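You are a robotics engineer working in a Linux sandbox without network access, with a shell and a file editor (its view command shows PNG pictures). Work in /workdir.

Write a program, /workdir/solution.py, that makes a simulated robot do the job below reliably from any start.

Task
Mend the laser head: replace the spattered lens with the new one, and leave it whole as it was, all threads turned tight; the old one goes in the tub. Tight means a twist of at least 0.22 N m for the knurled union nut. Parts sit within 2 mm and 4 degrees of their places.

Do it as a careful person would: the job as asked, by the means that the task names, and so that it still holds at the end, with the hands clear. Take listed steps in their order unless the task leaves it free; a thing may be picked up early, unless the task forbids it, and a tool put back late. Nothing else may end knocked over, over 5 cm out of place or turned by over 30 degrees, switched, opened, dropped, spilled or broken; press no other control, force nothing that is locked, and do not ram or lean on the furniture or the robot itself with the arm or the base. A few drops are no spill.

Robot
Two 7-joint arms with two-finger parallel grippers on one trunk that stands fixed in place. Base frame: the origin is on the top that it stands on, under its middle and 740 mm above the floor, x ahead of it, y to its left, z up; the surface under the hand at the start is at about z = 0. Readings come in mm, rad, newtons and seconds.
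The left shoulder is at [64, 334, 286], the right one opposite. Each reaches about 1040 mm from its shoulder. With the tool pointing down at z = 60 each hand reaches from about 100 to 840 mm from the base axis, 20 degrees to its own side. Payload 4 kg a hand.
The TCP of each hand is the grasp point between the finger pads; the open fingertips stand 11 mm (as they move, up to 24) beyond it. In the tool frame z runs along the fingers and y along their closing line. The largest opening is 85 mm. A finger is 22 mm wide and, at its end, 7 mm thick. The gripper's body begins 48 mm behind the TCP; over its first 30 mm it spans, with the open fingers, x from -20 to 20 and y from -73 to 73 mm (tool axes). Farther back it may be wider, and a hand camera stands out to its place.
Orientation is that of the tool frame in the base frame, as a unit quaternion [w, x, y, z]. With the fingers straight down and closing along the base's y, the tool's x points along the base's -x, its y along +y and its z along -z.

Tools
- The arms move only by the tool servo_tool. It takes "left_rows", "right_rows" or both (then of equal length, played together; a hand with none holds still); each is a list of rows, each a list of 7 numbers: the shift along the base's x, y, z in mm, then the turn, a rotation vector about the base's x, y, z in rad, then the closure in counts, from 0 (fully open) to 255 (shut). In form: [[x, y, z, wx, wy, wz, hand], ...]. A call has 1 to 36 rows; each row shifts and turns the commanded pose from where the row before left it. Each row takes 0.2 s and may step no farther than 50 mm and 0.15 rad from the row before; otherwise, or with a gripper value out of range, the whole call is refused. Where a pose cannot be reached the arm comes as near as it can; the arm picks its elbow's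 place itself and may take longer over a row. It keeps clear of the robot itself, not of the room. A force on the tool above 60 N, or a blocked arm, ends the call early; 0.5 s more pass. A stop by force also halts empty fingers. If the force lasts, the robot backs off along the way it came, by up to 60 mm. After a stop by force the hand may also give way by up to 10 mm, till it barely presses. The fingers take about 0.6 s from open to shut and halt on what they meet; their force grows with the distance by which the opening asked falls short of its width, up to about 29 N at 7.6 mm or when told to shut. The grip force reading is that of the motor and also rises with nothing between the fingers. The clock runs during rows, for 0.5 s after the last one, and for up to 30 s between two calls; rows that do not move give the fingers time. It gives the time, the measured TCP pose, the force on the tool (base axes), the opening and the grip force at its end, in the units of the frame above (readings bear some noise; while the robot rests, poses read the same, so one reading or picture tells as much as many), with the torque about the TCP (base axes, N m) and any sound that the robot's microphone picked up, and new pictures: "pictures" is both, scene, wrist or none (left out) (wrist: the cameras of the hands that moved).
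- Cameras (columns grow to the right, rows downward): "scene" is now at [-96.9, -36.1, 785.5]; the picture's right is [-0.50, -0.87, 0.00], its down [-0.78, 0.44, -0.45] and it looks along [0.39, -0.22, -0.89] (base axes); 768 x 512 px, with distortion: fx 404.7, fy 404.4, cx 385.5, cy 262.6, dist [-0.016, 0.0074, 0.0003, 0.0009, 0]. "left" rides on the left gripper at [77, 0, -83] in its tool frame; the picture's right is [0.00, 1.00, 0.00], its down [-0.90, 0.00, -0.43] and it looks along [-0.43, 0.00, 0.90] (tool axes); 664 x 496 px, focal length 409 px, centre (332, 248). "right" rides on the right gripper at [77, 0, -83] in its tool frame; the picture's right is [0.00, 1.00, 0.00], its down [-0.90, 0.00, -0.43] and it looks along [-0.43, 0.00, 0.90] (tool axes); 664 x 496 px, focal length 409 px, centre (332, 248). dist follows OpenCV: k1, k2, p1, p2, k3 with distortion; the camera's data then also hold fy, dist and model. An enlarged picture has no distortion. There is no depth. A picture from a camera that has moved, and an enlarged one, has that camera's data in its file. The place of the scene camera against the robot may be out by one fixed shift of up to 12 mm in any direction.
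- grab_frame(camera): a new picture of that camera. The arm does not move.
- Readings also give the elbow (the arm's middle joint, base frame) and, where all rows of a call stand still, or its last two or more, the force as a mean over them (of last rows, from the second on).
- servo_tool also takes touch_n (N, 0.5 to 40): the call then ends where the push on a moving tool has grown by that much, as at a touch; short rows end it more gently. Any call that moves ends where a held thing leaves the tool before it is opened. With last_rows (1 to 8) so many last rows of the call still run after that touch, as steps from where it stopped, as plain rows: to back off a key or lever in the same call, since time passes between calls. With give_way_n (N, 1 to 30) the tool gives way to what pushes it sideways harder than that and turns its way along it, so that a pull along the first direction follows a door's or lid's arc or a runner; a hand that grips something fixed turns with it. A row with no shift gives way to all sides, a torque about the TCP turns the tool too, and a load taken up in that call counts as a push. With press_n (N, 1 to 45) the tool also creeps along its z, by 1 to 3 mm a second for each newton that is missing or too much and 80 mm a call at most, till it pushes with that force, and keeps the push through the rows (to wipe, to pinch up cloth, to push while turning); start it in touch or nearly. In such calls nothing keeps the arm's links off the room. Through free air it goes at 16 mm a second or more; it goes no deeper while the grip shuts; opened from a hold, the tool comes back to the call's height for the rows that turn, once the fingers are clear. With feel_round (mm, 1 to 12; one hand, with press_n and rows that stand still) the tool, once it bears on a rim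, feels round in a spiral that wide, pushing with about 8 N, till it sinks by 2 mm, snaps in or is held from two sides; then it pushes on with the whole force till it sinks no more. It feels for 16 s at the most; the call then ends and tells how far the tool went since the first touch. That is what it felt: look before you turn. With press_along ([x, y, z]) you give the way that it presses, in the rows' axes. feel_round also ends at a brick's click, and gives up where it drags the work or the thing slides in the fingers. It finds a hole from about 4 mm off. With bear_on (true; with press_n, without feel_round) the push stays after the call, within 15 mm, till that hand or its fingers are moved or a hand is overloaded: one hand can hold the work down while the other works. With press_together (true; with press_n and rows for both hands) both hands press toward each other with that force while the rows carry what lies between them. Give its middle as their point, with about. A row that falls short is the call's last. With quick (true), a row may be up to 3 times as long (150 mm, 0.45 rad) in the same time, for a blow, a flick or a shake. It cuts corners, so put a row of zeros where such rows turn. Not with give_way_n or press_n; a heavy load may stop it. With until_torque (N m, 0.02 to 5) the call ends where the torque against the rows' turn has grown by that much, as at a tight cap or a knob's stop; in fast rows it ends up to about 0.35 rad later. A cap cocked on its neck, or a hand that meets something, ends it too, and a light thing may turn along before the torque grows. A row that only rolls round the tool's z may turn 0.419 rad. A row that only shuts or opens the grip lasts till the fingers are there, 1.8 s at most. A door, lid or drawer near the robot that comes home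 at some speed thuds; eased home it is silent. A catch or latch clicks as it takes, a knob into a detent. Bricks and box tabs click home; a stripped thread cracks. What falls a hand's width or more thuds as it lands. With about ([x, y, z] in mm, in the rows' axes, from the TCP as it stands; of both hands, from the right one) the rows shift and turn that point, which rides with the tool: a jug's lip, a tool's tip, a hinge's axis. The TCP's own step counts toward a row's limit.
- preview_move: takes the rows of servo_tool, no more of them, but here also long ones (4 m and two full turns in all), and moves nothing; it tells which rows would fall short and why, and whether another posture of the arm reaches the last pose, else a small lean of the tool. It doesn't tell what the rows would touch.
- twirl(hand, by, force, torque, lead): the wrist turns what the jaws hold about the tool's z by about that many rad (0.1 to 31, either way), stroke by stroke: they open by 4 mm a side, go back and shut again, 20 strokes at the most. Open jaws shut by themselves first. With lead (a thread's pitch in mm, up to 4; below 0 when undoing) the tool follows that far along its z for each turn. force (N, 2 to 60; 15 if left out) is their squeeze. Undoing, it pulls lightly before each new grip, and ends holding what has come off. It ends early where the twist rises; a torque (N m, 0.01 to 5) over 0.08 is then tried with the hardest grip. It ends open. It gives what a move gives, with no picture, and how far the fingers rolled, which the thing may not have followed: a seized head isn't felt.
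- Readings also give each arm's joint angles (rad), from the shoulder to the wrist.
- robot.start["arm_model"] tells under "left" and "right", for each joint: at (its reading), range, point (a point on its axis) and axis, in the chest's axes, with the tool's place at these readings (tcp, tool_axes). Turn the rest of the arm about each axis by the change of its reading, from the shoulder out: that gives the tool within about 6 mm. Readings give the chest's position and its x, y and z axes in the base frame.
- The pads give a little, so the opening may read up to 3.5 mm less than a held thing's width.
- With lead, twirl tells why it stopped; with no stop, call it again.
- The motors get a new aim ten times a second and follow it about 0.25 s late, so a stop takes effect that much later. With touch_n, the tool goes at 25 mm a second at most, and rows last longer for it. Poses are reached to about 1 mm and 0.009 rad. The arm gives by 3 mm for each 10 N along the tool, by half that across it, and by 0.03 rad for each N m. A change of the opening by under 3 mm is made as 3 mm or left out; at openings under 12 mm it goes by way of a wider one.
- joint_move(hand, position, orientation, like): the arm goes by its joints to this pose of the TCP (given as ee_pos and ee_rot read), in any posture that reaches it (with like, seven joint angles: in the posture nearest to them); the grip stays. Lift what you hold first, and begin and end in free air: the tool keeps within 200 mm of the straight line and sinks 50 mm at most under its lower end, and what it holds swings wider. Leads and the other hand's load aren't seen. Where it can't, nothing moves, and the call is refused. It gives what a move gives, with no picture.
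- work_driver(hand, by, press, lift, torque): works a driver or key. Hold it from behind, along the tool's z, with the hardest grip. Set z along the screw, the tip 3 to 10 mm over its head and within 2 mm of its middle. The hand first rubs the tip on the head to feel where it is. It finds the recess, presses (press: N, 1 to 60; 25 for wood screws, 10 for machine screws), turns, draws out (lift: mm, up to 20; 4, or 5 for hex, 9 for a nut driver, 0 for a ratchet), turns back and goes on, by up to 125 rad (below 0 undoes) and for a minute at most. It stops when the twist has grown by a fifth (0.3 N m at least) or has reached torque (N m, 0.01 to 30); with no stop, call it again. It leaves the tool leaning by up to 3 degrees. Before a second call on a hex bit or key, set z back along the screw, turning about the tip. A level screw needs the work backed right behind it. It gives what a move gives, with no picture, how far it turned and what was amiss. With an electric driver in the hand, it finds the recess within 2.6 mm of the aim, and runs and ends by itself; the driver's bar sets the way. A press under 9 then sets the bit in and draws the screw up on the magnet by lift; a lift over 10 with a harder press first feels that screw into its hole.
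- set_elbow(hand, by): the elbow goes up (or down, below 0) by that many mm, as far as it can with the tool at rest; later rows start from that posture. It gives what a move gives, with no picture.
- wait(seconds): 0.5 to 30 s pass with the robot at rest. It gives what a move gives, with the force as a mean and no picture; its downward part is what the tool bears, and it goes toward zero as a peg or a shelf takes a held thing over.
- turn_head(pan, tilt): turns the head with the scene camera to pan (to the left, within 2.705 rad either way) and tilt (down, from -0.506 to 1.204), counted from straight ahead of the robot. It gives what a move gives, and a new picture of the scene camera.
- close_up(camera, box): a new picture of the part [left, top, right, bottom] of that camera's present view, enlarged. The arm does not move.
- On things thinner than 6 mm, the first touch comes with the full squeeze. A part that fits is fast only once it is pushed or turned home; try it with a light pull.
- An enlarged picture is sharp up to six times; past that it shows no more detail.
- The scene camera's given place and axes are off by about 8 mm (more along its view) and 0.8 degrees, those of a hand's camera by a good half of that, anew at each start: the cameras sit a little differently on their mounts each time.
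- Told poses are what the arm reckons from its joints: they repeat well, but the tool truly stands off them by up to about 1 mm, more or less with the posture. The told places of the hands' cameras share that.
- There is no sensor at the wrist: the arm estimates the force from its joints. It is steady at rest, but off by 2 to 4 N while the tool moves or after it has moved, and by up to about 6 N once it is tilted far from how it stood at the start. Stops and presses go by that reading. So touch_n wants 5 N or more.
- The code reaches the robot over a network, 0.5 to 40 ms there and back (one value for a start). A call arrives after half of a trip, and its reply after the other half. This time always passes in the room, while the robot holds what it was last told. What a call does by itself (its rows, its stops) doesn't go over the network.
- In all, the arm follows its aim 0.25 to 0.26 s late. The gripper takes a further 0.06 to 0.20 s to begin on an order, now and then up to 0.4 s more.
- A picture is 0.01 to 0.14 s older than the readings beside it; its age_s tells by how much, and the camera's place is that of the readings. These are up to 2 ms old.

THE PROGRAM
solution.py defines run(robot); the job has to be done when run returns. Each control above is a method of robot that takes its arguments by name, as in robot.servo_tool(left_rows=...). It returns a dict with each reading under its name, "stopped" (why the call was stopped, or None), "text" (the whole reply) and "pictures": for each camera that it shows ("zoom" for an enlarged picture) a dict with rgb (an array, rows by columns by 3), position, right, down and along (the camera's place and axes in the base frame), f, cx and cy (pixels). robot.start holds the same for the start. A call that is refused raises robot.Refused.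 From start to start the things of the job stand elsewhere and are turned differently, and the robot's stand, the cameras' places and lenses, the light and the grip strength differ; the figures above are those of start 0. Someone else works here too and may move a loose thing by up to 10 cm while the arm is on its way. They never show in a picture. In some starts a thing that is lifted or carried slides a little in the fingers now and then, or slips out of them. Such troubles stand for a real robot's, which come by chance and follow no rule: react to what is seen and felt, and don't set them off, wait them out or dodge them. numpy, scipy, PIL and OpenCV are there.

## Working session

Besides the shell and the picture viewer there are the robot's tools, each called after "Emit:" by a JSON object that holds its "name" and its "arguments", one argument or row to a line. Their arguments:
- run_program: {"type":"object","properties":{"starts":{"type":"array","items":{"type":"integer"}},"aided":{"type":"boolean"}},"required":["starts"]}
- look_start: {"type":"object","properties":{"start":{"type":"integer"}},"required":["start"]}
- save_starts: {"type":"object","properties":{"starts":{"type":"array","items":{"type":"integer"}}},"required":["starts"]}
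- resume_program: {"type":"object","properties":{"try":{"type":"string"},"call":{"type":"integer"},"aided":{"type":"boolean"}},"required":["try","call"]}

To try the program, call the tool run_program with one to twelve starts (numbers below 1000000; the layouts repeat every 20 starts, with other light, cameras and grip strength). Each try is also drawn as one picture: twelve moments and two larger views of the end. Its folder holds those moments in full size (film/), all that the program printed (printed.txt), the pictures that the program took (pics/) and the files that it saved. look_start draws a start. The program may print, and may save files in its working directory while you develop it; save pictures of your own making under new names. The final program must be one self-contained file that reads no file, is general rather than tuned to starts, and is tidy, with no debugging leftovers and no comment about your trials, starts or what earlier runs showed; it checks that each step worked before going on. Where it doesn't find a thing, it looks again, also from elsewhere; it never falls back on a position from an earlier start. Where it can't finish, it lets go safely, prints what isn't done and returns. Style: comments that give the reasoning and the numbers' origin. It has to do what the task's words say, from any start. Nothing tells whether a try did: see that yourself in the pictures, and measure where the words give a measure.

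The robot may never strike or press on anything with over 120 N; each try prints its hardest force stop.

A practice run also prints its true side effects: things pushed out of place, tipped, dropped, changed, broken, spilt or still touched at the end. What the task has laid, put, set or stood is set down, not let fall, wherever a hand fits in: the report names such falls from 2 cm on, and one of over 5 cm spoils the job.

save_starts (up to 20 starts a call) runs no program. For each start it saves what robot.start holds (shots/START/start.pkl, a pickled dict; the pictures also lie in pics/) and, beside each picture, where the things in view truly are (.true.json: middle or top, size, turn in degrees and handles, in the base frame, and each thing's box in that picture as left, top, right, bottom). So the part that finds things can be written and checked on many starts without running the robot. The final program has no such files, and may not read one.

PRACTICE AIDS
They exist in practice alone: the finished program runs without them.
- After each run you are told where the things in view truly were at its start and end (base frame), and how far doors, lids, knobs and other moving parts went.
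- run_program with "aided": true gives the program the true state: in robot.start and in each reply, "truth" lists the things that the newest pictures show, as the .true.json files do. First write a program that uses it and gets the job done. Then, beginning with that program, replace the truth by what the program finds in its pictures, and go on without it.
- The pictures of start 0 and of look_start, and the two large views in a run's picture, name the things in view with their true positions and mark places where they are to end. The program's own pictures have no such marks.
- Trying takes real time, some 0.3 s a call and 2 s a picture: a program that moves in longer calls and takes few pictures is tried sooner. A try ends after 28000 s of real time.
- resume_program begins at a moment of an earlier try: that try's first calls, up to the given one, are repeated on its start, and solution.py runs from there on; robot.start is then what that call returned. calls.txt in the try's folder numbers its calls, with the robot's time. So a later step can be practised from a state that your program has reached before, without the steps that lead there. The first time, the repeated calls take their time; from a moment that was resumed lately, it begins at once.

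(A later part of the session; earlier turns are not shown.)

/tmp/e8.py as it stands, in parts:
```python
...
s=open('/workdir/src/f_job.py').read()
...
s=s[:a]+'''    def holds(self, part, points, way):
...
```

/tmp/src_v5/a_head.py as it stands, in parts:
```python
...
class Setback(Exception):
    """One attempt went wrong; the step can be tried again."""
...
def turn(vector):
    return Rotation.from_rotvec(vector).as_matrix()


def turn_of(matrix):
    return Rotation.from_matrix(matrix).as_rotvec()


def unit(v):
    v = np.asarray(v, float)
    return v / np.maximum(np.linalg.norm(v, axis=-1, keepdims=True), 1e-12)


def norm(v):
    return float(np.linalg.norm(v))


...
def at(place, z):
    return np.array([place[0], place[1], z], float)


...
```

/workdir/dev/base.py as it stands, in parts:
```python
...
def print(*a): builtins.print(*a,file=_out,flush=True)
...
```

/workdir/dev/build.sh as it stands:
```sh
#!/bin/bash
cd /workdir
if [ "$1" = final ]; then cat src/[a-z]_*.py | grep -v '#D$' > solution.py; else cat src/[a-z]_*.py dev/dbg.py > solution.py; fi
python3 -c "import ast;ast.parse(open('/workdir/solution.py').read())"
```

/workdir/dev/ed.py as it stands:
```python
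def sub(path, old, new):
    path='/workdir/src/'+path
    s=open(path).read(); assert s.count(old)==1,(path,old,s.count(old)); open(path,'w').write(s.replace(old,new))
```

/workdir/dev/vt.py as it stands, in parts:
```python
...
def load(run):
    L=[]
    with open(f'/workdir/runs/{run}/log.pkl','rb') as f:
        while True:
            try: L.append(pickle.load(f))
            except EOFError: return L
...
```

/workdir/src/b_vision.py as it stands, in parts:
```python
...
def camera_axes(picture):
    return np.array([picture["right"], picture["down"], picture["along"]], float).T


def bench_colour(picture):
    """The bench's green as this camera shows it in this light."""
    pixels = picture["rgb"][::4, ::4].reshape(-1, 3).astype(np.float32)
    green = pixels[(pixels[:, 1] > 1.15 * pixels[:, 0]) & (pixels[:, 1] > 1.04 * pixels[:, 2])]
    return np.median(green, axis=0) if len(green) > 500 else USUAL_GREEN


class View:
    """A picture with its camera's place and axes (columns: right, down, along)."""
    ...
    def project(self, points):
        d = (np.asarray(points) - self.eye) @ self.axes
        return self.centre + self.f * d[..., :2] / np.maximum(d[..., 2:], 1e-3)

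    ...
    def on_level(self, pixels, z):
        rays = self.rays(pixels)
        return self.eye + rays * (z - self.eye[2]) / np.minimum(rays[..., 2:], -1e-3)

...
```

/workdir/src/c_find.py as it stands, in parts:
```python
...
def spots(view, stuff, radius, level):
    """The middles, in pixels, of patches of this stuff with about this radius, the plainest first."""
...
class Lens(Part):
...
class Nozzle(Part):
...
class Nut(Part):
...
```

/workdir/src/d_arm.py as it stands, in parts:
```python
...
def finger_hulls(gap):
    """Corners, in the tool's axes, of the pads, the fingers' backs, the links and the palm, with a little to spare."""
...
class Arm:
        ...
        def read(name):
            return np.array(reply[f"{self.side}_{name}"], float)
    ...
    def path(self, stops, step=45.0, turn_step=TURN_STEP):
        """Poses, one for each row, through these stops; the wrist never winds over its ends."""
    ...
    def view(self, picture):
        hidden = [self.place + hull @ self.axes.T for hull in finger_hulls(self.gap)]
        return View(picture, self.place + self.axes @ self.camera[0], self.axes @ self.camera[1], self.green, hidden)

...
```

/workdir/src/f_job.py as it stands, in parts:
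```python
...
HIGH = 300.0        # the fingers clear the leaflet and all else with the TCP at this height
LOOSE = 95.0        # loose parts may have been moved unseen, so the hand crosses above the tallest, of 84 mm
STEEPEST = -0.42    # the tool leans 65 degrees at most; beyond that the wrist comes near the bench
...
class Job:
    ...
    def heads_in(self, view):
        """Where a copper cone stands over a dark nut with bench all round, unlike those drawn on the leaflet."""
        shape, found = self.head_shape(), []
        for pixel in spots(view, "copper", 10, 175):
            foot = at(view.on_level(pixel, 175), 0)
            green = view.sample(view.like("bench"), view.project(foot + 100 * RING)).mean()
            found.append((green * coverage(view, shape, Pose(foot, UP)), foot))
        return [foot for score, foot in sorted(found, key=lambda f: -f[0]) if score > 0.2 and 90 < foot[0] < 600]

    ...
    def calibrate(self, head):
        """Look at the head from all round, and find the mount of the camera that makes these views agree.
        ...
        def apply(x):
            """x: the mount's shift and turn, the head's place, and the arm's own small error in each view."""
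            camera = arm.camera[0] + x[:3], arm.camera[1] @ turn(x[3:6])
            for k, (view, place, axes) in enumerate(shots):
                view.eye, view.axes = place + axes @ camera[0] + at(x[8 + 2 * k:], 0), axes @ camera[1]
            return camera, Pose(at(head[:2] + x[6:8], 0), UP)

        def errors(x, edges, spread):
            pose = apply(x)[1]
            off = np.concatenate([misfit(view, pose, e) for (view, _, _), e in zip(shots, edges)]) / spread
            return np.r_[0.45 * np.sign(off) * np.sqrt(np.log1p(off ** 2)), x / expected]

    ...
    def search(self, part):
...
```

```bash
cd /workdir; cat > dev/ev3.py <<'EOF'
# offline: the first estimate of the head's place, from the saved pictures of whole tries
import glob, json, os, sys, re
exec(''.join(l for f in sorted(glob.glob('/workdir/src/[a-z]_*.py')) for l in open(f) if not l.rstrip().endswith('#D')))
np.set_printoptions(suppress=True, precision=1, linewidth=250)
def pic(p):
    d = json.load(open(p[:-4] + '.json')); d['rgb'] = cv2.imread(p)[..., ::-1]; return d
CAM = np.array([[0, 1, 0], [-0.9026, 0, -0.4305], [-0.4305, 0, 0.9026]]).T
def viewof(p, green=None):
    d = pic(p); A = camera_axes(d); R = A @ CAM.T; eye = np.array(d['position']); place = eye - R @ [77, 0, -83]
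    return View(d, eye, A, bench_colour(d) if green is None else green, [place + h @ R.T for h in finger_hulls(85)]), place, R
class J(Job):
    def __init__(s):
        s.old, s.new = Lens("spattered lens", clean=False), Lens("new lens", clean=True)
        s.nozzle, s.nut = Nozzle("nozzle"), Nut("union nut"); s.stack = [s.old, s.nozzle, s.nut]
HEADS = {}
def layout(run): return int(re.search(r'start(\d+)', run).group(1)) % 20
def wide(run):
    fs = sorted(f for f in glob.glob(run + '/pics/*.png') if re.search(r'/0[0-9][0-9]_(left|zoom)', f) and '/000_' not in f)
    return fs
if __name__ == '__main__':
    j = J()
    for run in sorted(sum((glob.glob('/workdir/runs/%s*' % p) for p in sys.argv[1:]), [])):
        fs = wide(run)[:5]
        if len(fs) < 5 or any('zoom' in f for f in fs): continue
        vs = [viewof(f)[0] for f in fs]
        est = [(j.heads_in(v) or [np.full(3, np.nan)])[0][:2] for v in vs]
        m = np.nanmedian(est[1:], axis=0)
        true = np.array([np.round((m[0] - 25) / 50) * 50 + 25, np.round(m[1] / 50) * 50])
        print(os.path.basename(run), true, 'errs', np.linalg.norm(np.array(est) - true, axis=1), 'median', round(norm(m - true), 1), flush=True)
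EOF
python3 dev/ev3.py 060 044 040 032 039 2>&1 | tail -60
```

```text
032_start1000 [ 275. -100.] errs [2.1 1.7 1.3 1.8 0.7] median 1.5
032_start1001 [275.  50.] errs [4.7 5.3 4.5 2.5 1.8] median 1.5
032_start1002 [275.  50.] errs [5.6 5.6 9.1 8.9 4.9] median 3.0
032_start1003 [275. 100.] errs [2.7 2.7 3.2 4.  2.5] median 1.4
032_start1004 [275.  50.] errs [7.6 7.9 5.3 2.9 7.4] median 2.6
032_start1005 [275.  50.] errs [3.6 1.8 0.4 3.3 5. ] median 1.2
032_start1006 [225.  50.] errs [1.4 1.9 2.  5.8 5.6] median 2.5
032_start1007 [225. 100.] errs [1.3 0.6 3.8 4.1 2.9] median 2.2
032_start1008 [175.  -0.] errs [2.7 3.1 3.3 1.4 1.6] median 1.1
032_start1009 [275.  50.] errs [3.5 2.8 4.6 4.9 2. ] median 2.1
039_start10 [275.  50.] errs [8.3 8.3 9.8 6.9 5.5] median 1.5
039_start12 [225.  50.] errs [2.5 2.  1.9 3.4 4.1] median 2.6
039_start13 [175.   0.] errs [5.6 5.8 6.1 7.8 6.9] median 1.5
039_start14 [225. 100.] errs [1.  1.1 4.1 5.7 5.2] median 2.3
039_start18 [275.  50.] errs [6.3 6.2 7.4 6.1 3.4] median 2.4
039_start19 [275. -50.] errs [8.8 8.9 7.6 7.7 8.7] median 0.1
039_start6 [225.  50.] errs [1.9 1.3 1.6 2.9 4.5] median 1.7
039_start7 [225. 100.] errs [10.4 12.   8.8  8.4 10.2] median 1.4
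039_start8 [175.   0.] errs [6.9 7.7 5.4 5.2 8. ] median 2.0
039_start9 [275.  50.] errs [2.9 2.4 5.4 4.6 3.9] median 2.5
040_start1010 [275.  50.] errs [6.  6.3 7.3 6.4 5.7] median 1.5
040_start1011 [275.  -0.] errs [4.6 5.7 6.7 8.1 7. ] median 1.1
040_start1012 [225.  50.] errs [4.7 4.2 3.5 6.1 7.6] median 1.3
040_start1013 [175.   0.] errs [ 8.8  9.8  8.5 10.4 11.6] median 1.1
040_start1014 [225. 100.] errs [2.7 2.6 2.7 2.4 1.6] median 2.3
040_start1015 [275. -50.] errs [4.6 5.  5.3 4.8 5. ] median 0.3
040_start1016 [275. -50.] errs [ 5.9  6.7 10.1  8.1  4.6] median 2.3
040_start1017 [225.  50.] errs [1.9 2.1 6.8 5.8 3.5] median 2.1
040_start1018 [275.  50.] errs [4.4 5.2 5.5 5.5 4.3] median 1.3
040_start1019 [275. -50.] errs [0.4 0.7 3.4 4.6 4.7] median 3.5
044_start1020 [ 275. -100.] errs [4.4 4.1 3.6 3.6 5.1] median 1.0
044_start1021 [275.  50.] errs [3.2 3.9 3.8 1.3 2.8] median 3.0
044_start1022 [275.  50.] errs [4.  4.2 5.8 5.9 3.7] median 1.8
044_start1023 [275. 100.] errs [0.3 2.1 1.1 1.7 1.7] median 0.1
044_start1024 [275.  50.] errs [2.3 2.3 3.8 2.8 1.9] median 2.2
044_start1025 [275.  50.] errs [1.3 3.  5.4 6.1 4.9] median 2.6
044_start1026 [225.  50.] errs [6.9 7.4 5.8 3.2 6.2] median 1.9
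044_start1027 [225. 100.] errs [1.2 1.6 1.9 1.9 3.2] median 2.0
044_start1028 [175.   0.] errs [4.3 3.2 6.1 3.5 2.4] median 1.1
044_start1029 [275.  50.] errs [1.8 0.3 3.1 3.9 4.4] median 2.5
044_start1030 [275.  50.] errs [4.1 4.9 3.7 2.  1.8] median 1.3
044_start1031 [275.  -0.] errs [10.4 10.1 13.2 14.1  9.6] median 2.1
060_start1040 [ 275. -100.] errs [1.2 1.2 1.7 2.6 3. ] median 0.4
060_start1041 [275.  50.] errs [6.8 7.  8.7 9.1 7.6] median 2.1
060_start1042 [275.  50.] errs [4.3 4.8 3.6 0.8 2.9] median 2.1
060_start1043 [275. 100.] errs [4.2 4.9 4.7 3.  3.4] median 1.5
060_start1044 [275.  50.] errs [8.3 8.9 8.3 9.2 8.1] median 1.7
060_start1045 [275.  50.] errs [2.4 3.4 6.1 6.7 4.6] median 1.6
060_start1046 [225.  50.] errs [15.6 14.8 15.6 14.7 12.3] median 0.7
060_start1047 [225. 100.] errs [3.4 2.6 6.1 5.8 3.1] median 2.6
060_start1048 [175.  -0.] errs [0.6 1.1 2.4 3.4 2.8] median 1.7
060_start1049 [275.  50.] errs [6.8 8.  8.3 8.3 5.4] median 2.3
```

```bash
cd /workdir; grep -n "def calibrate" -A44 src/f_job.py | head -60; cat dev/ed.py
```

```text
75:    def calibrate(self, head):
76-        """Look at the head from all round, and find the mount of the camera that makes these views agree.
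77-
78-        Gives the wide views, which also show the bench.
79-        """
80-        arm, shape = self.arm, self.head_shape()
81-        windings = np.linspace(-WINDING, WINDING, 4)
82-        arm.go(at(head, HIGH), arm.wound(head, -WINDING))
83-        shots = []
84-        for height, winding in [(HIGH, w) for w in windings] + [(220.0, w) for w in windings[::-1]]:
85-            arm.go(at(head, height))
86-            arm.wind(winding)
87-            view = arm.look() if height == HIGH else arm.look_at(at(head, shape.height - 45), 60)
88-            shots.append((view, arm.place, arm.axes))
89-
90-        def apply(x):
91-            """x: the mount's shift and turn, the head's place, and the arm's own small error in each view."""
92-            camera = arm.camera[0] + x[:3], arm.camera[1] @ turn(x[3:6])
93-            for k, (view, place, axes) in enumerate(shots):
94-                view.eye, view.axes = place + axes @ camera[0] + at(x[8 + 2 * k:], 0), axes @ camera[1]
95-            return camera, Pose(at(head[:2] + x[6:8], 0), UP)
96-
97-        def errors(x, edges, spread):
98-            pose = apply(x)[1]
99-            off = np.concatenate([misfit(view, pose, e) for (view, _, _), e in zip(shots, edges)]) / spread
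100-            return np.r_[0.45 * np.sign(off) * np.sqrt(np.log1p(off ** 2)), x / expected]
101-
102-        # The task gives about 4 mm and 8 mrad for the mount, and up to 1 mm for the arm.
103-        expected = np.r_[[4.0] * 3, [0.008] * 3, 30, 30, [0.3] * (2 * len(shots))]
104-        x = np.zeros(len(expected))
105-        for reach in (14, 10, 6, 4, 2.5, 1.5, 1, 0.8):
106-            pose = apply(x)[1]
107-            edges = [find_edges(view, shape, pose, reach) for view, _, _ in shots]
108-            x = least_squares(errors, x, x_scale=expected, args=(edges, reach / 5), max_nfev=5).x
109-        camera, pose = apply(x)
110-        agree = np.mean([(abs(misfit(view, pose, e)) < 0.5).sum() / max(e.tried, 1)
111-                         for (view, _, _), e in zip(shots, edges)])
112-        dbg("calib", arm.side, x[:3], x[3:6] * 1000, pose.foot, abs(x[8:]).max(), agree)  #D
113-        if agree < 0.4:
114-            raise Setback("the views of the head do not agree")
115-        arm.camera, arm.head = camera, pose.foot
116-        return [view for view, _, _ in shots[:4]]
117-
118-    def prepare(self):
119-        """Map the bench, and calibrate both hands' cameras while the whole head is there to do it on."""
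def sub(path, old, new):
    path='/workdir/src/'+path
    s=open(path).read(); assert s.count(old)==1,(path,old,s.count(old)); open(path,'w').write(s.replace(old,new))
```

```bash
cd /workdir; cat > /tmp/ed7.py <<'EOF'
exec(open('/workdir/dev/ed.py').read())
sub('f_job.py', '''        def errors(x, edges, spread):
            pose = apply(x)[1]
            off = np.concatenate''', '''        def cone_errors(x):
            foot = apply(x)[1].foot
            return np.r_[np.ravel([(view.on_level(pixel, CONE) - foot)[:2] / 2 for view, pixel in cones]), x / expected]

        def edge_errors(x, edges, spread):
            pose = apply(x)[1]
            off = np.concatenate''')
sub('f_job.py', '''        x = np.zeros(len(expected))
        for reach in (14, 10, 6, 4, 2.5, 1.5, 1, 0.8):
''', '''        # The mount may be out by more than edges can be sought, so the cone's patch in the wide views comes first.
        cones = [(view, view.project(at(foot, CONE))) for view, _, _ in shots[:4]
                 for foot in self.heads_in(view) if norm(foot - head) < 60]
        x = least_squares(cone_errors, 0 * expected, x_scale=expected).x
        for reach in (14, 10, 6, 4, 2.5, 1.5, 1, 0.8):
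''')
sub('f_job.py', 'least_squares(errors, x,', 'least_squares(edge_errors, x,')
sub('f_job.py', '''        if agree < 0.4:
            raise Setback("the views''', '''        if agree < 0.6:    # a true fit gives 0.7 or more
            raise Setback("the views''')
sub('f_job.py', '''        for pixel in spots(view, "copper", 10, 175):
            foot = at(view.on_level(pixel, 175), 0)
''', '''        for pixel in spots(view, "copper", 10, CONE):
            foot = at(view.on_level(pixel, CONE), 0)
''')
sub('f_job.py', '''LOOSE = 95.0 ''', '''CONE = 175.0        # height of the middle of the nozzle's copper cone, on the whole head
LOOSE = 95.0 ''')
EOF
cp src/f_job.py /tmp/f_job_before7.py; python3 /tmp/ed7.py
cat > dev/ev4.py <<'EOF'
# offline: calibration with the given mount put out on purpose
import sys
OLD = len(sys.argv) > 2 and sys.argv[2] == 'old'
src = open('/workdir/dev/ev3.py').read().split("if __name__")[0]
if OLD: src = src.replace("open(f)", "open(f.replace('/workdir/src/f_job.py', '/tmp/f_job_before7.py'))")
exec(src)
from multiprocessing import Pool
class Mock:
    side = 'left'
    def __init__(s, fs, shift, rot):
        s.fs = list(fs); s.camera = (np.array([77., 0, -83]) + shift, CAM @ turn(rot)); s.green = None
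    def go(s, *a): pass
    wind = wound = go
    def look(s, *a):
        f = s.fs.pop(0); v, s.place, s.axes = viewof(f, s.green if 'zoom' in f else None); s.green = v.bench
        v.eye, v.axes = s.place + s.axes @ s.camera[0], s.axes @ s.camera[1]
        return v
    look_at = look
def one(run):
    fs = wide(run)[:9]; out = []
    if len(fs) < 9 or ['zoom' in f for f in fs] != [False] * 5 + [True] * 4: return out
    rng = np.random.default_rng(abs(hash(run)) % 1000); ref = None
    for k in range(3):
        j = J(); shift = np.zeros(3); rot = np.zeros(3)
        if k:
            if ref is None: break
            shift = ref[0][0] - [77, 0, -83] + unit(rng.normal(size=3)) * (16 if k == 1 else 22); rot = turn_of(CAM.T @ ref[0][1]) + unit(rng.normal(size=3)) * 0.025
        j.arm = Mock(fs, shift, rot)
        try:
            head = j.heads_in(j.arm.look())[0]
            j.calibrate(head)
            if not k: ref = j.arm.camera, j.arm.head; out.append('ref %s %s' % (j.arm.camera[0] - [77, 0, -83], j.arm.head[:2]))
            else: out.append('d %.2f %.2f' % (norm(j.arm.camera[0] - ref[0][0]), norm(j.arm.head - ref[1])))
        except Exception as e: out.append('FAIL %r' % e)
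    print(os.path.basename(run), ' | '.join(out), flush=True)
with Pool(2) as p: p.map(one, sorted(sum((glob.glob('/workdir/runs/%s*' % q) for q in sys.argv[1].split(',')), [])), 1)
EOF
time OMP_NUM_THREADS=1 OPENBLAS_NUM_THREADS=1 python3 dev/ev4.py 060,044
```

```text
044_start1020 ref [ 0.7  4.3 -4.3] [274.5 -99.1] | d 1.13 0.06 | d 1.92 0.11
044_start1021 ref [1.1 1.5 0.9] [276.9  50.8] | d 1.44 0.06 | d 1.05 0.04
044_start1022 ref [-3.6  5.4  7.2] [276.3  51. ] | d 0.96 0.06 | d 0.26 0.02
044_start1023 ref [ 2.4 -0.   0.5] [273.9  99.8] | d 1.66 0.01 | d 0.86 0.01
044_start1024 ref [ 1.9  1.1 -9.7] [275.2  48.3] | d 1.27 0.03 | d 0.65 0.02
044_start1025 ref [-0.9  2.3 -4.8] [277.1  49.8] | d 0.60 0.02 | d 0.49 0.01
044_start1026 ref [ 1.9  4.3 -1.5] [224.   48.8] | d 0.78 0.06 | d 0.15 0.01
044_start1027 ref [-2.8  0.3  9.2] [225.5 102.1] | d 0.50 0.01 | d 0.47 0.01
044_start1028 ref [ 5.7  2.  -3. ] [176.2   1.1] | d 1.78 0.09 | d 0.11 0.01
044_start1029 ref [-2.8 -0.2  8.8] [276.4  50.4] | d 1.38 0.04 | d 1.75 0.05
044_start1030 ref [ 3.7  3.4 -6.6] [274.6  49.1] | d 0.10 0.00 | d 0.36 0.02
044_start1031 ref [-6.6  4.7  1.9] [276.8  -0.3] | d 0.74 0.13 | d 1.21 0.19
060_start1040 ref [-1.8 -1.1 -2.4] [275.2 -98.9] | d 0.18 0.00 | d 1.65 0.01
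060_start1041 ref [-5.9 -2.2  1.2] [275.9  49. ] | d 1.41 0.13 | d 0.91 0.09
060_start1042 ref [-1.5  1.  -0.3] [273.3  49.7] | d 1.51 0.09 | d 1.94 0.12
060_start1044 ref [-8.1 -2.   5.1] [274.5  49.2] | d 0.67 0.10 | d 1.12 0.16
060_start1043 ref [ 0.5 -2.7  0.3] [273.2 100.3] | d 1.41 0.09 | d 2.02 0.12
060_start1045 ref [-3.9 -0.4  0.4] [276.4  49.9] | d 0.11 0.00 | d 1.71 0.09
060_start1046 ref [-13.6   0.7   5. ] [223.8  49.2] | d 0.26 0.04 | d 0.62 0.15
060_start1047 ref [-1.1  0.  -4.6] [226.4  98.5] | d 1.74 0.08 | d 0.82 0.03
060_start1048 ref [-0.4 -2.   6.2] [175.7  -0.8] | d 0.52 0.00 | d 1.68 0.02
060_start1049 ref [-3.1 -2.8 -5.1] [274.2  49.1] | d 0.99 0.09 | d 0.17 0.01
real	1m23.591s
user	2m37.739s
sys	0m2.348s
```

```bash
cd /workdir; dev/build.sh final; awk 'length>120' solution.py; cp solution.py /tmp/final_v10.py; rm -rf /tmp/bak_v10; cp -r src /tmp/bak_v10; dev/build.sh; grep -h "calib left" runs/044*/out.txt | cut -c1-150
```

```text
  48.1 #30 calib left [-0.35  2.98 -3.96] [ 3.86 -1.59 -1.83] [ 275.11 -100.2     0.  ] 0.23 0.83
  46.2 #30 calib left [2.08 0.43 0.88] [10.95 -4.91 -2.29] [275.36  49.74   0.  ] 0.22 0.83
  47.3 #30 calib left [-2.6   4.87  6.93] [ 3.52 -6.78 -5.05] [275.06  50.36   0.  ] 0.3 0.83
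  46.8 #30 calib left [1.81 1.02 0.61] [-5.84 -5.03 -2.83] [274.13 100.58   0.  ] 0.27 0.82
  47.5 #30 calib left [ 2.13  2.56 -9.83] [11.2  -3.93 -2.64] [274.75  49.98   0.  ] 0.38 0.86
  46.7 #30 calib left [ 0.42  2.3  -4.53] [ 1.91 -4.55 -3.11] [275.89  49.97   0.  ] 0.22 0.83
  47.5 #30 calib left [ 0.88  4.96 -1.26] [2.47 6.36 2.16] [224.88  49.52   0.  ] 0.24 0.85
  46.7 #30 calib left [-2.73 -1.37  9.28] [ 6.3  -0.36 -0.42] [224.87 100.87   0.  ] 0.36 0.85
  46.8 #30 calib left [ 6.2   1.16 -3.18] [ 7.9  -2.4  -1.96] [175.66   0.07   0.  ] 0.29 0.83
  47.7 #30 calib left [-1.79 -0.99  8.72] [-2.59 -1.75 -1.07] [275.14  50.     0.  ] 0.3 0.89
  47.1 #30 calib left [ 3.81  4.55 -6.67] [ 0.36 -5.37 -4.22] [274.82  49.78   0.  ] 0.29 0.84
  46.9 #30 calib left [-5.41  5.09  2.19] [-7.84  1.86 -0.95] [275.2    0.18   0.  ] 0.29 0.83
```

Emit:
{"name": "run_program", "arguments": {
  "starts": [1046,1050,1051,1052,1053,1054,1055,1056,1057,1058,1059,1060],
  "aided": false
}}

```text
start 1046: the program ran to its end; ended at 581 s after 373 calls; force stops 0; side effects: none; picture: runs/061_start1046/film.png
truly, at the start (base frame, mm): new lens middle [132.0, 145.0, 8.0], turned -140.0 degrees; welding nozzle middle [225.0, 50.0, 150.0], turned -90.0 degrees; knurled union nut middle [225.0, 50.0, 114.0], turned -90.0 degrees; used tub top [225.0, -135.0, 4.0], turned -90.0 degrees; laser head leaflet middle [442.0, 131.0, 133.0], turned -105.0 degrees
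truly, at the end (base frame, mm): welding nozzle middle [225.0, 50.0, 150.0], turned -106.0 degrees; knurled union nut middle [225.0, 50.0, 114.0], turned 26.0 degrees; spattered lens middle [226.0, -135.0, 12.0], turned -60.0 degrees; used tub top [225.0, -135.0, 4.0], turned -90.0 degrees
The laser head is mended.

start 1050: the program ran to its end; ended at 622 s after 398 calls; force stops 0; side effects: none; picture: runs/061_start1050/film.png
truly, at the start (base frame, mm): new lens middle [136.0, 88.0, 8.0], turned -116.0 degrees; welding nozzle middle [275.0, 50.0, 150.0], turned -90.0 degrees; knurled union nut middle [275.0, 50.0, 114.0], turned -90.0 degrees; used tub top [275.0, -135.0, 4.0], turned -90.0 degrees; laser head leaflet middle [498.0, -56.0, 133.0], turned -77.0 degrees; tub middle [275.0, -135.0, 16.0], turned -90.0 degrees; optics pad middle [270.0, 220.0, 3.0], turned -90.0 degrees
truly, at the end (base frame, mm): welding nozzle middle [276.0, 50.0, 150.0], turned -87.0 degrees; knurled union nut middle [275.0, 50.0, 114.0], turned 43.0 degrees; spattered lens middle [277.0, -135.0, 12.0], turned -60.0 degrees; used tub top [275.0, -135.0, 4.0], turned -90.0 degrees
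Once more, as the fingers did not close on the new lens.
The laser head is mended.

start 1051: the program ran to its end; ended at 571 s after 369 calls; force stops 0; side effects: none; picture: runs/061_start1051/film.png
truly, at the start (base frame, mm): new lens middle [160.0, -103.0, 8.0], turned -92.0 degrees; welding nozzle middle [275.0, 0.0, 150.0], turned -90.0 degrees; knurled union nut middle [275.0, 0.0, 114.0], turned -90.0 degrees; used tub top [275.0, -185.0, 4.0], turned -90.0 degrees; laser head leaflet middle [579.0, 47.0, 133.0], turned -79.0 degrees; tub middle [275.0, -185.0, 16.0], turned -90.0 degrees; optics pad middle [270.0, 170.0, 3.0], turned -90.0 degrees
truly, at the end (base frame, mm): welding nozzle middle [275.0, -1.0, 150.0], turned -80.0 degrees; knurled union nut middle [275.0, 0.0, 114.0], turned 49.0 degrees; spattered lens middle [276.0, -185.0, 12.0], turned -60.0 degrees; used tub top [275.0, -185.0, 4.0], turned -90.0 degrees
The laser head is mended.

start 1052: the program ran to its end; ended at 632 s after 393 calls; force stops 0; side effects: none; picture: runs/061_start1052/film.png
truly, at the start (base frame, mm): new lens middle [191.0, -19.0, 14.0], turned -151.0 degrees; welding nozzle middle [225.0, 50.0, 150.0], turned -90.0 degrees; knurled union nut middle [225.0, 50.0, 114.0], turned -90.0 degrees; used tub top [225.0, -135.0, 4.0], turned -90.0 degrees; laser head leaflet middle [421.0, 113.0, 133.0], turned -97.0 degrees; tub middle [225.0, -135.0, 16.0], turned -90.0 degrees; optics pad middle [220.0, 220.0, 3.0], turned -90.0 degrees
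truly, at the end (base frame, mm): welding nozzle middle [225.0, 50.0, 150.0], turned -96.0 degrees; knurled union nut middle [225.0, 50.0, 114.0], turned 66.0 degrees; spattered lens middle [226.0, -135.0, 12.0], turned -60.0 degrees; used tub top [225.0, -135.0, 4.0], turned -90.0 degrees
Looking for it, as the nozzle slipped out of the fingers.
Looking for it, as the union nut slipped out of the fingers.
The laser head is mended.

start 1053: the program ran to its end; ended at 590 s after 376 calls; force stops 0; side effects: none; picture: runs/061_start1053/film.png
truly, at the start (base frame, mm): new lens middle [268.0, -9.0, 8.0], turned 81.0 degrees; welding nozzle middle [175.0, 0.0, 150.0], turned -90.0 degrees; knurled union nut middle [175.0, 0.0, 114.0], turned -90.0 degrees; used tub top [175.0, -185.0, 4.0], turned -90.0 degrees; laser head leaflet middle [461.0, 53.0, 133.0], turned -105.0 degrees; tub middle [175.0, -185.0, 16.0], turned -90.0 degrees
truly, at the end (base frame, mm): welding nozzle middle [176.0, 0.0, 150.0], turned -93.0 degrees; knurled union nut middle [175.0, 0.0, 114.0], turned 69.0 degrees; spattered lens middle [175.0, -185.0, 12.0], turned -45.0 degrees; used tub top [175.0, -185.0, 4.0], turned -90.0 degrees
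The laser head is mended.

start 1054: the program ran to its end; ended at 576 s after 369 calls; force stops 0; side effects: none; picture: runs/061_start1054/film.png
truly, at the start (base frame, mm): new lens middle [68.0, 97.0, 8.0], turned 42.0 degrees; welding nozzle middle [225.0, 100.0, 150.0], turned -90.0 degrees; knurled union nut middle [225.0, 100.0, 114.0], turned -90.0 degrees; used tub top [225.0, -85.0, 4.0], turned -90.0 degrees; laser head leaflet middle [502.0, 85.0, 133.0], turned -98.0 degrees; optics pad middle [220.0, 270.0, 3.0], turned -90.0 degrees; tub middle [225.0, -85.0, 16.0], turned -90.0 degrees
truly, at the end (base frame, mm): welding nozzle middle [226.0, 100.0, 150.0], turned -108.0 degrees; knurled union nut middle [225.0, 100.0, 114.0], turned 49.0 degrees; spattered lens middle [227.0, -85.0, 12.0], turned -60.0 degrees; used tub top [225.0, -85.0, 4.0], turned -90.0 degrees
The laser head is mended.

start 1055: the program ran to its end; ended at 593 s after 374 calls; force stops 0; side effects: none; picture: runs/061_start1055/film.png
truly, at the start (base frame, mm): new lens middle [164.0, 67.0, 8.0], turned -172.0 degrees; welding nozzle middle [275.0, -50.0, 150.0], turned -90.0 degrees; knurled union nut middle [275.0, -50.0, 114.0], turned -90.0 degrees; used tub top [275.0, -235.0, 4.0], turned -90.0 degrees; tub middle [275.0, -235.0, 16.0], turned -90.0 degrees; laser head leaflet middle [636.0, -75.0, 133.0], turned -87.0 degrees
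truly, at the end (base frame, mm): welding nozzle middle [275.0, -51.0, 150.0], turned -106.0 degrees; knurled union nut middle [275.0, -50.0, 114.0], turned 68.0 degrees; spattered lens middle [276.0, -235.0, 12.0], turned -60.0 degrees; used tub top [275.0, -235.0, 4.0], turned -90.0 degrees
The laser head is mended.

start 1056: the program ran to its end; ended at 594 s after 369 calls; force stops 0; side effects: none; picture: runs/061_start1056/film.png
truly, at the start (base frame, mm): new lens middle [256.0, 160.0, 13.0], turned -133.0 degrees; welding nozzle middle [275.0, -50.0, 150.0], turned -90.0 degrees; knurled union nut middle [275.0, -50.0, 114.0], turned -90.0 degrees; used tub top [275.0, -235.0, 4.0], turned -90.0 degrees; laser head leaflet middle [636.0, -69.0, 133.0], turned -83.0 degrees; optics pad middle [281.0, 112.0, 3.0], turned -116.0 degrees; tub middle [275.0, -235.0, 16.0], turned -90.0 degrees
truly, at the end (base frame, mm): welding nozzle middle [275.0, -50.0, 150.0], turned -110.0 degrees; knurled union nut middle [275.0, -50.0, 114.0], turned 65.0 degrees; spattered lens middle [277.0, -235.0, 12.0], turned -60.0 degrees; used tub top [275.0, -235.0, 4.0], turned -90.0 degrees
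The laser head is mended.

start 1057: the program ran to its end; ended at 563 s after 358 calls; force stops 0; side effects: none; picture: runs/061_start1057/film.png
truly, at the start (base frame, mm): new lens middle [325.0, 207.0, 14.0], turned -28.0 degrees; welding nozzle middle [225.0, 50.0, 150.0], turned -90.0 degrees; knurled union nut middle [225.0, 50.0, 114.0], turned -90.0 degrees; used tub top [225.0, -135.0, 4.0], turned -90.0 degrees; laser head leaflet middle [573.0, -83.0, 133.0], turned -100.0 degrees; tub middle [225.0, -135.0, 16.0], turned -90.0 degrees; optics pad middle [297.0, 182.0, 3.0], turned -55.0 degrees
truly, at the end (base frame, mm): welding nozzle middle [225.0, 50.0, 150.0], turned -78.0 degrees; knurled union nut middle [225.0, 50.0, 114.0], turned 64.0 degrees; spattered lens middle [225.0, -135.0, 12.0], turned -60.0 degrees; used tub top [225.0, -135.0, 4.0], turned -90.0 degrees
The laser head is mended.

start 1058: the program ran to its end; ended at 580 s after 384 calls; force stops 0; side effects: none; picture: runs/061_start1058/film.png
truly, at the start (base frame, mm): new lens middle [113.0, 3.0, 8.0], turned -157.0 degrees; welding nozzle middle [275.0, 50.0, 150.0], turned -90.0 degrees; knurled union nut middle [275.0, 50.0, 114.0], turned -90.0 degrees; used tub top [275.0, -135.0, 4.0], turned -90.0 degrees; laser head leaflet middle [491.0, 15.0, 133.0], turned -100.0 degrees; tub middle [275.0, -135.0, 16.0], turned -90.0 degrees; optics pad middle [270.0, 220.0, 3.0], turned -90.0 degrees
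truly, at the end (base frame, mm): welding nozzle middle [275.0, 50.0, 150.0], turned -81.0 degrees; knurled union nut middle [275.0, 50.0, 114.0], turned 67.0 degrees; spattered lens middle [275.0, -135.0, 12.0], turned -60.0 degrees; used tub top [275.0, -135.0, 4.0], turned -90.0 degrees
The laser head is mended.

start 1059: the program ran to its end; ended at 621 s after 388 calls; force stops 0; side effects: none; picture: runs/061_start1059/film.png
truly, at the start (base frame, mm): new lens middle [395.0, 160.0, 8.0], turned -74.0 degrees; welding nozzle middle [275.0, -50.0, 150.0], turned -90.0 degrees; knurled union nut middle [275.0, -50.0, 114.0], turned -90.0 degrees; used tub top [275.0, -235.0, 4.0], turned -90.0 degrees; laser head leaflet middle [514.0, -101.0, 133.0], turned -97.0 degrees; tub middle [275.0, -235.0, 16.0], turned -90.0 degrees; optics pad middle [270.0, 120.0, 3.0], turned -90.0 degrees
truly, at the end (base frame, mm): welding nozzle middle [275.0, -51.0, 150.0], turned -94.0 degrees; knurled union nut middle [275.0, -50.0, 114.0], turned -25.0 degrees; spattered lens middle [276.0, -236.0, 12.0], turned -60.0 degrees; used tub top [275.0, -235.0, 4.0], turned -90.0 degrees
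The laser head is mended.

start 1060: the program ran to its end; ended at 668 s after 431 calls; force stops 0; side effects: none; picture: runs/061_start1060/film.png
truly, at the start (base frame, mm): new lens middle [458.0, -84.0, 8.0], turned 133.0 degrees; welding nozzle middle [275.0, -100.0, 150.0], turned -90.0 degrees; knurled union nut middle [275.0, -100.0, 114.0], turned -90.0 degrees; used tub top [275.0, -285.0, 4.0], turned -90.0 degrees; laser head leaflet middle [618.0, -176.0, 133.0], turned -92.0 degrees; tub middle [275.0, -285.0, 16.0], turned -90.0 degrees; optics pad middle [270.0, 70.0, 3.0], turned -90.0 degrees
truly, at the end (base frame, mm): welding nozzle middle [275.0, -100.0, 150.0], turned -104.0 degrees; knurled union nut middle [275.0, -100.0, 114.0], turned 125.0 degrees; spattered lens middle [277.0, -285.0, 12.0], turned -60.0 degrees; used tub top [275.0, -285.0, 4.0], turned -90.0 degrees
Once more, as the new lens is not where it should be.
Looking for it, as the union nut slipped out of the fingers.
The laser head is mended.
```

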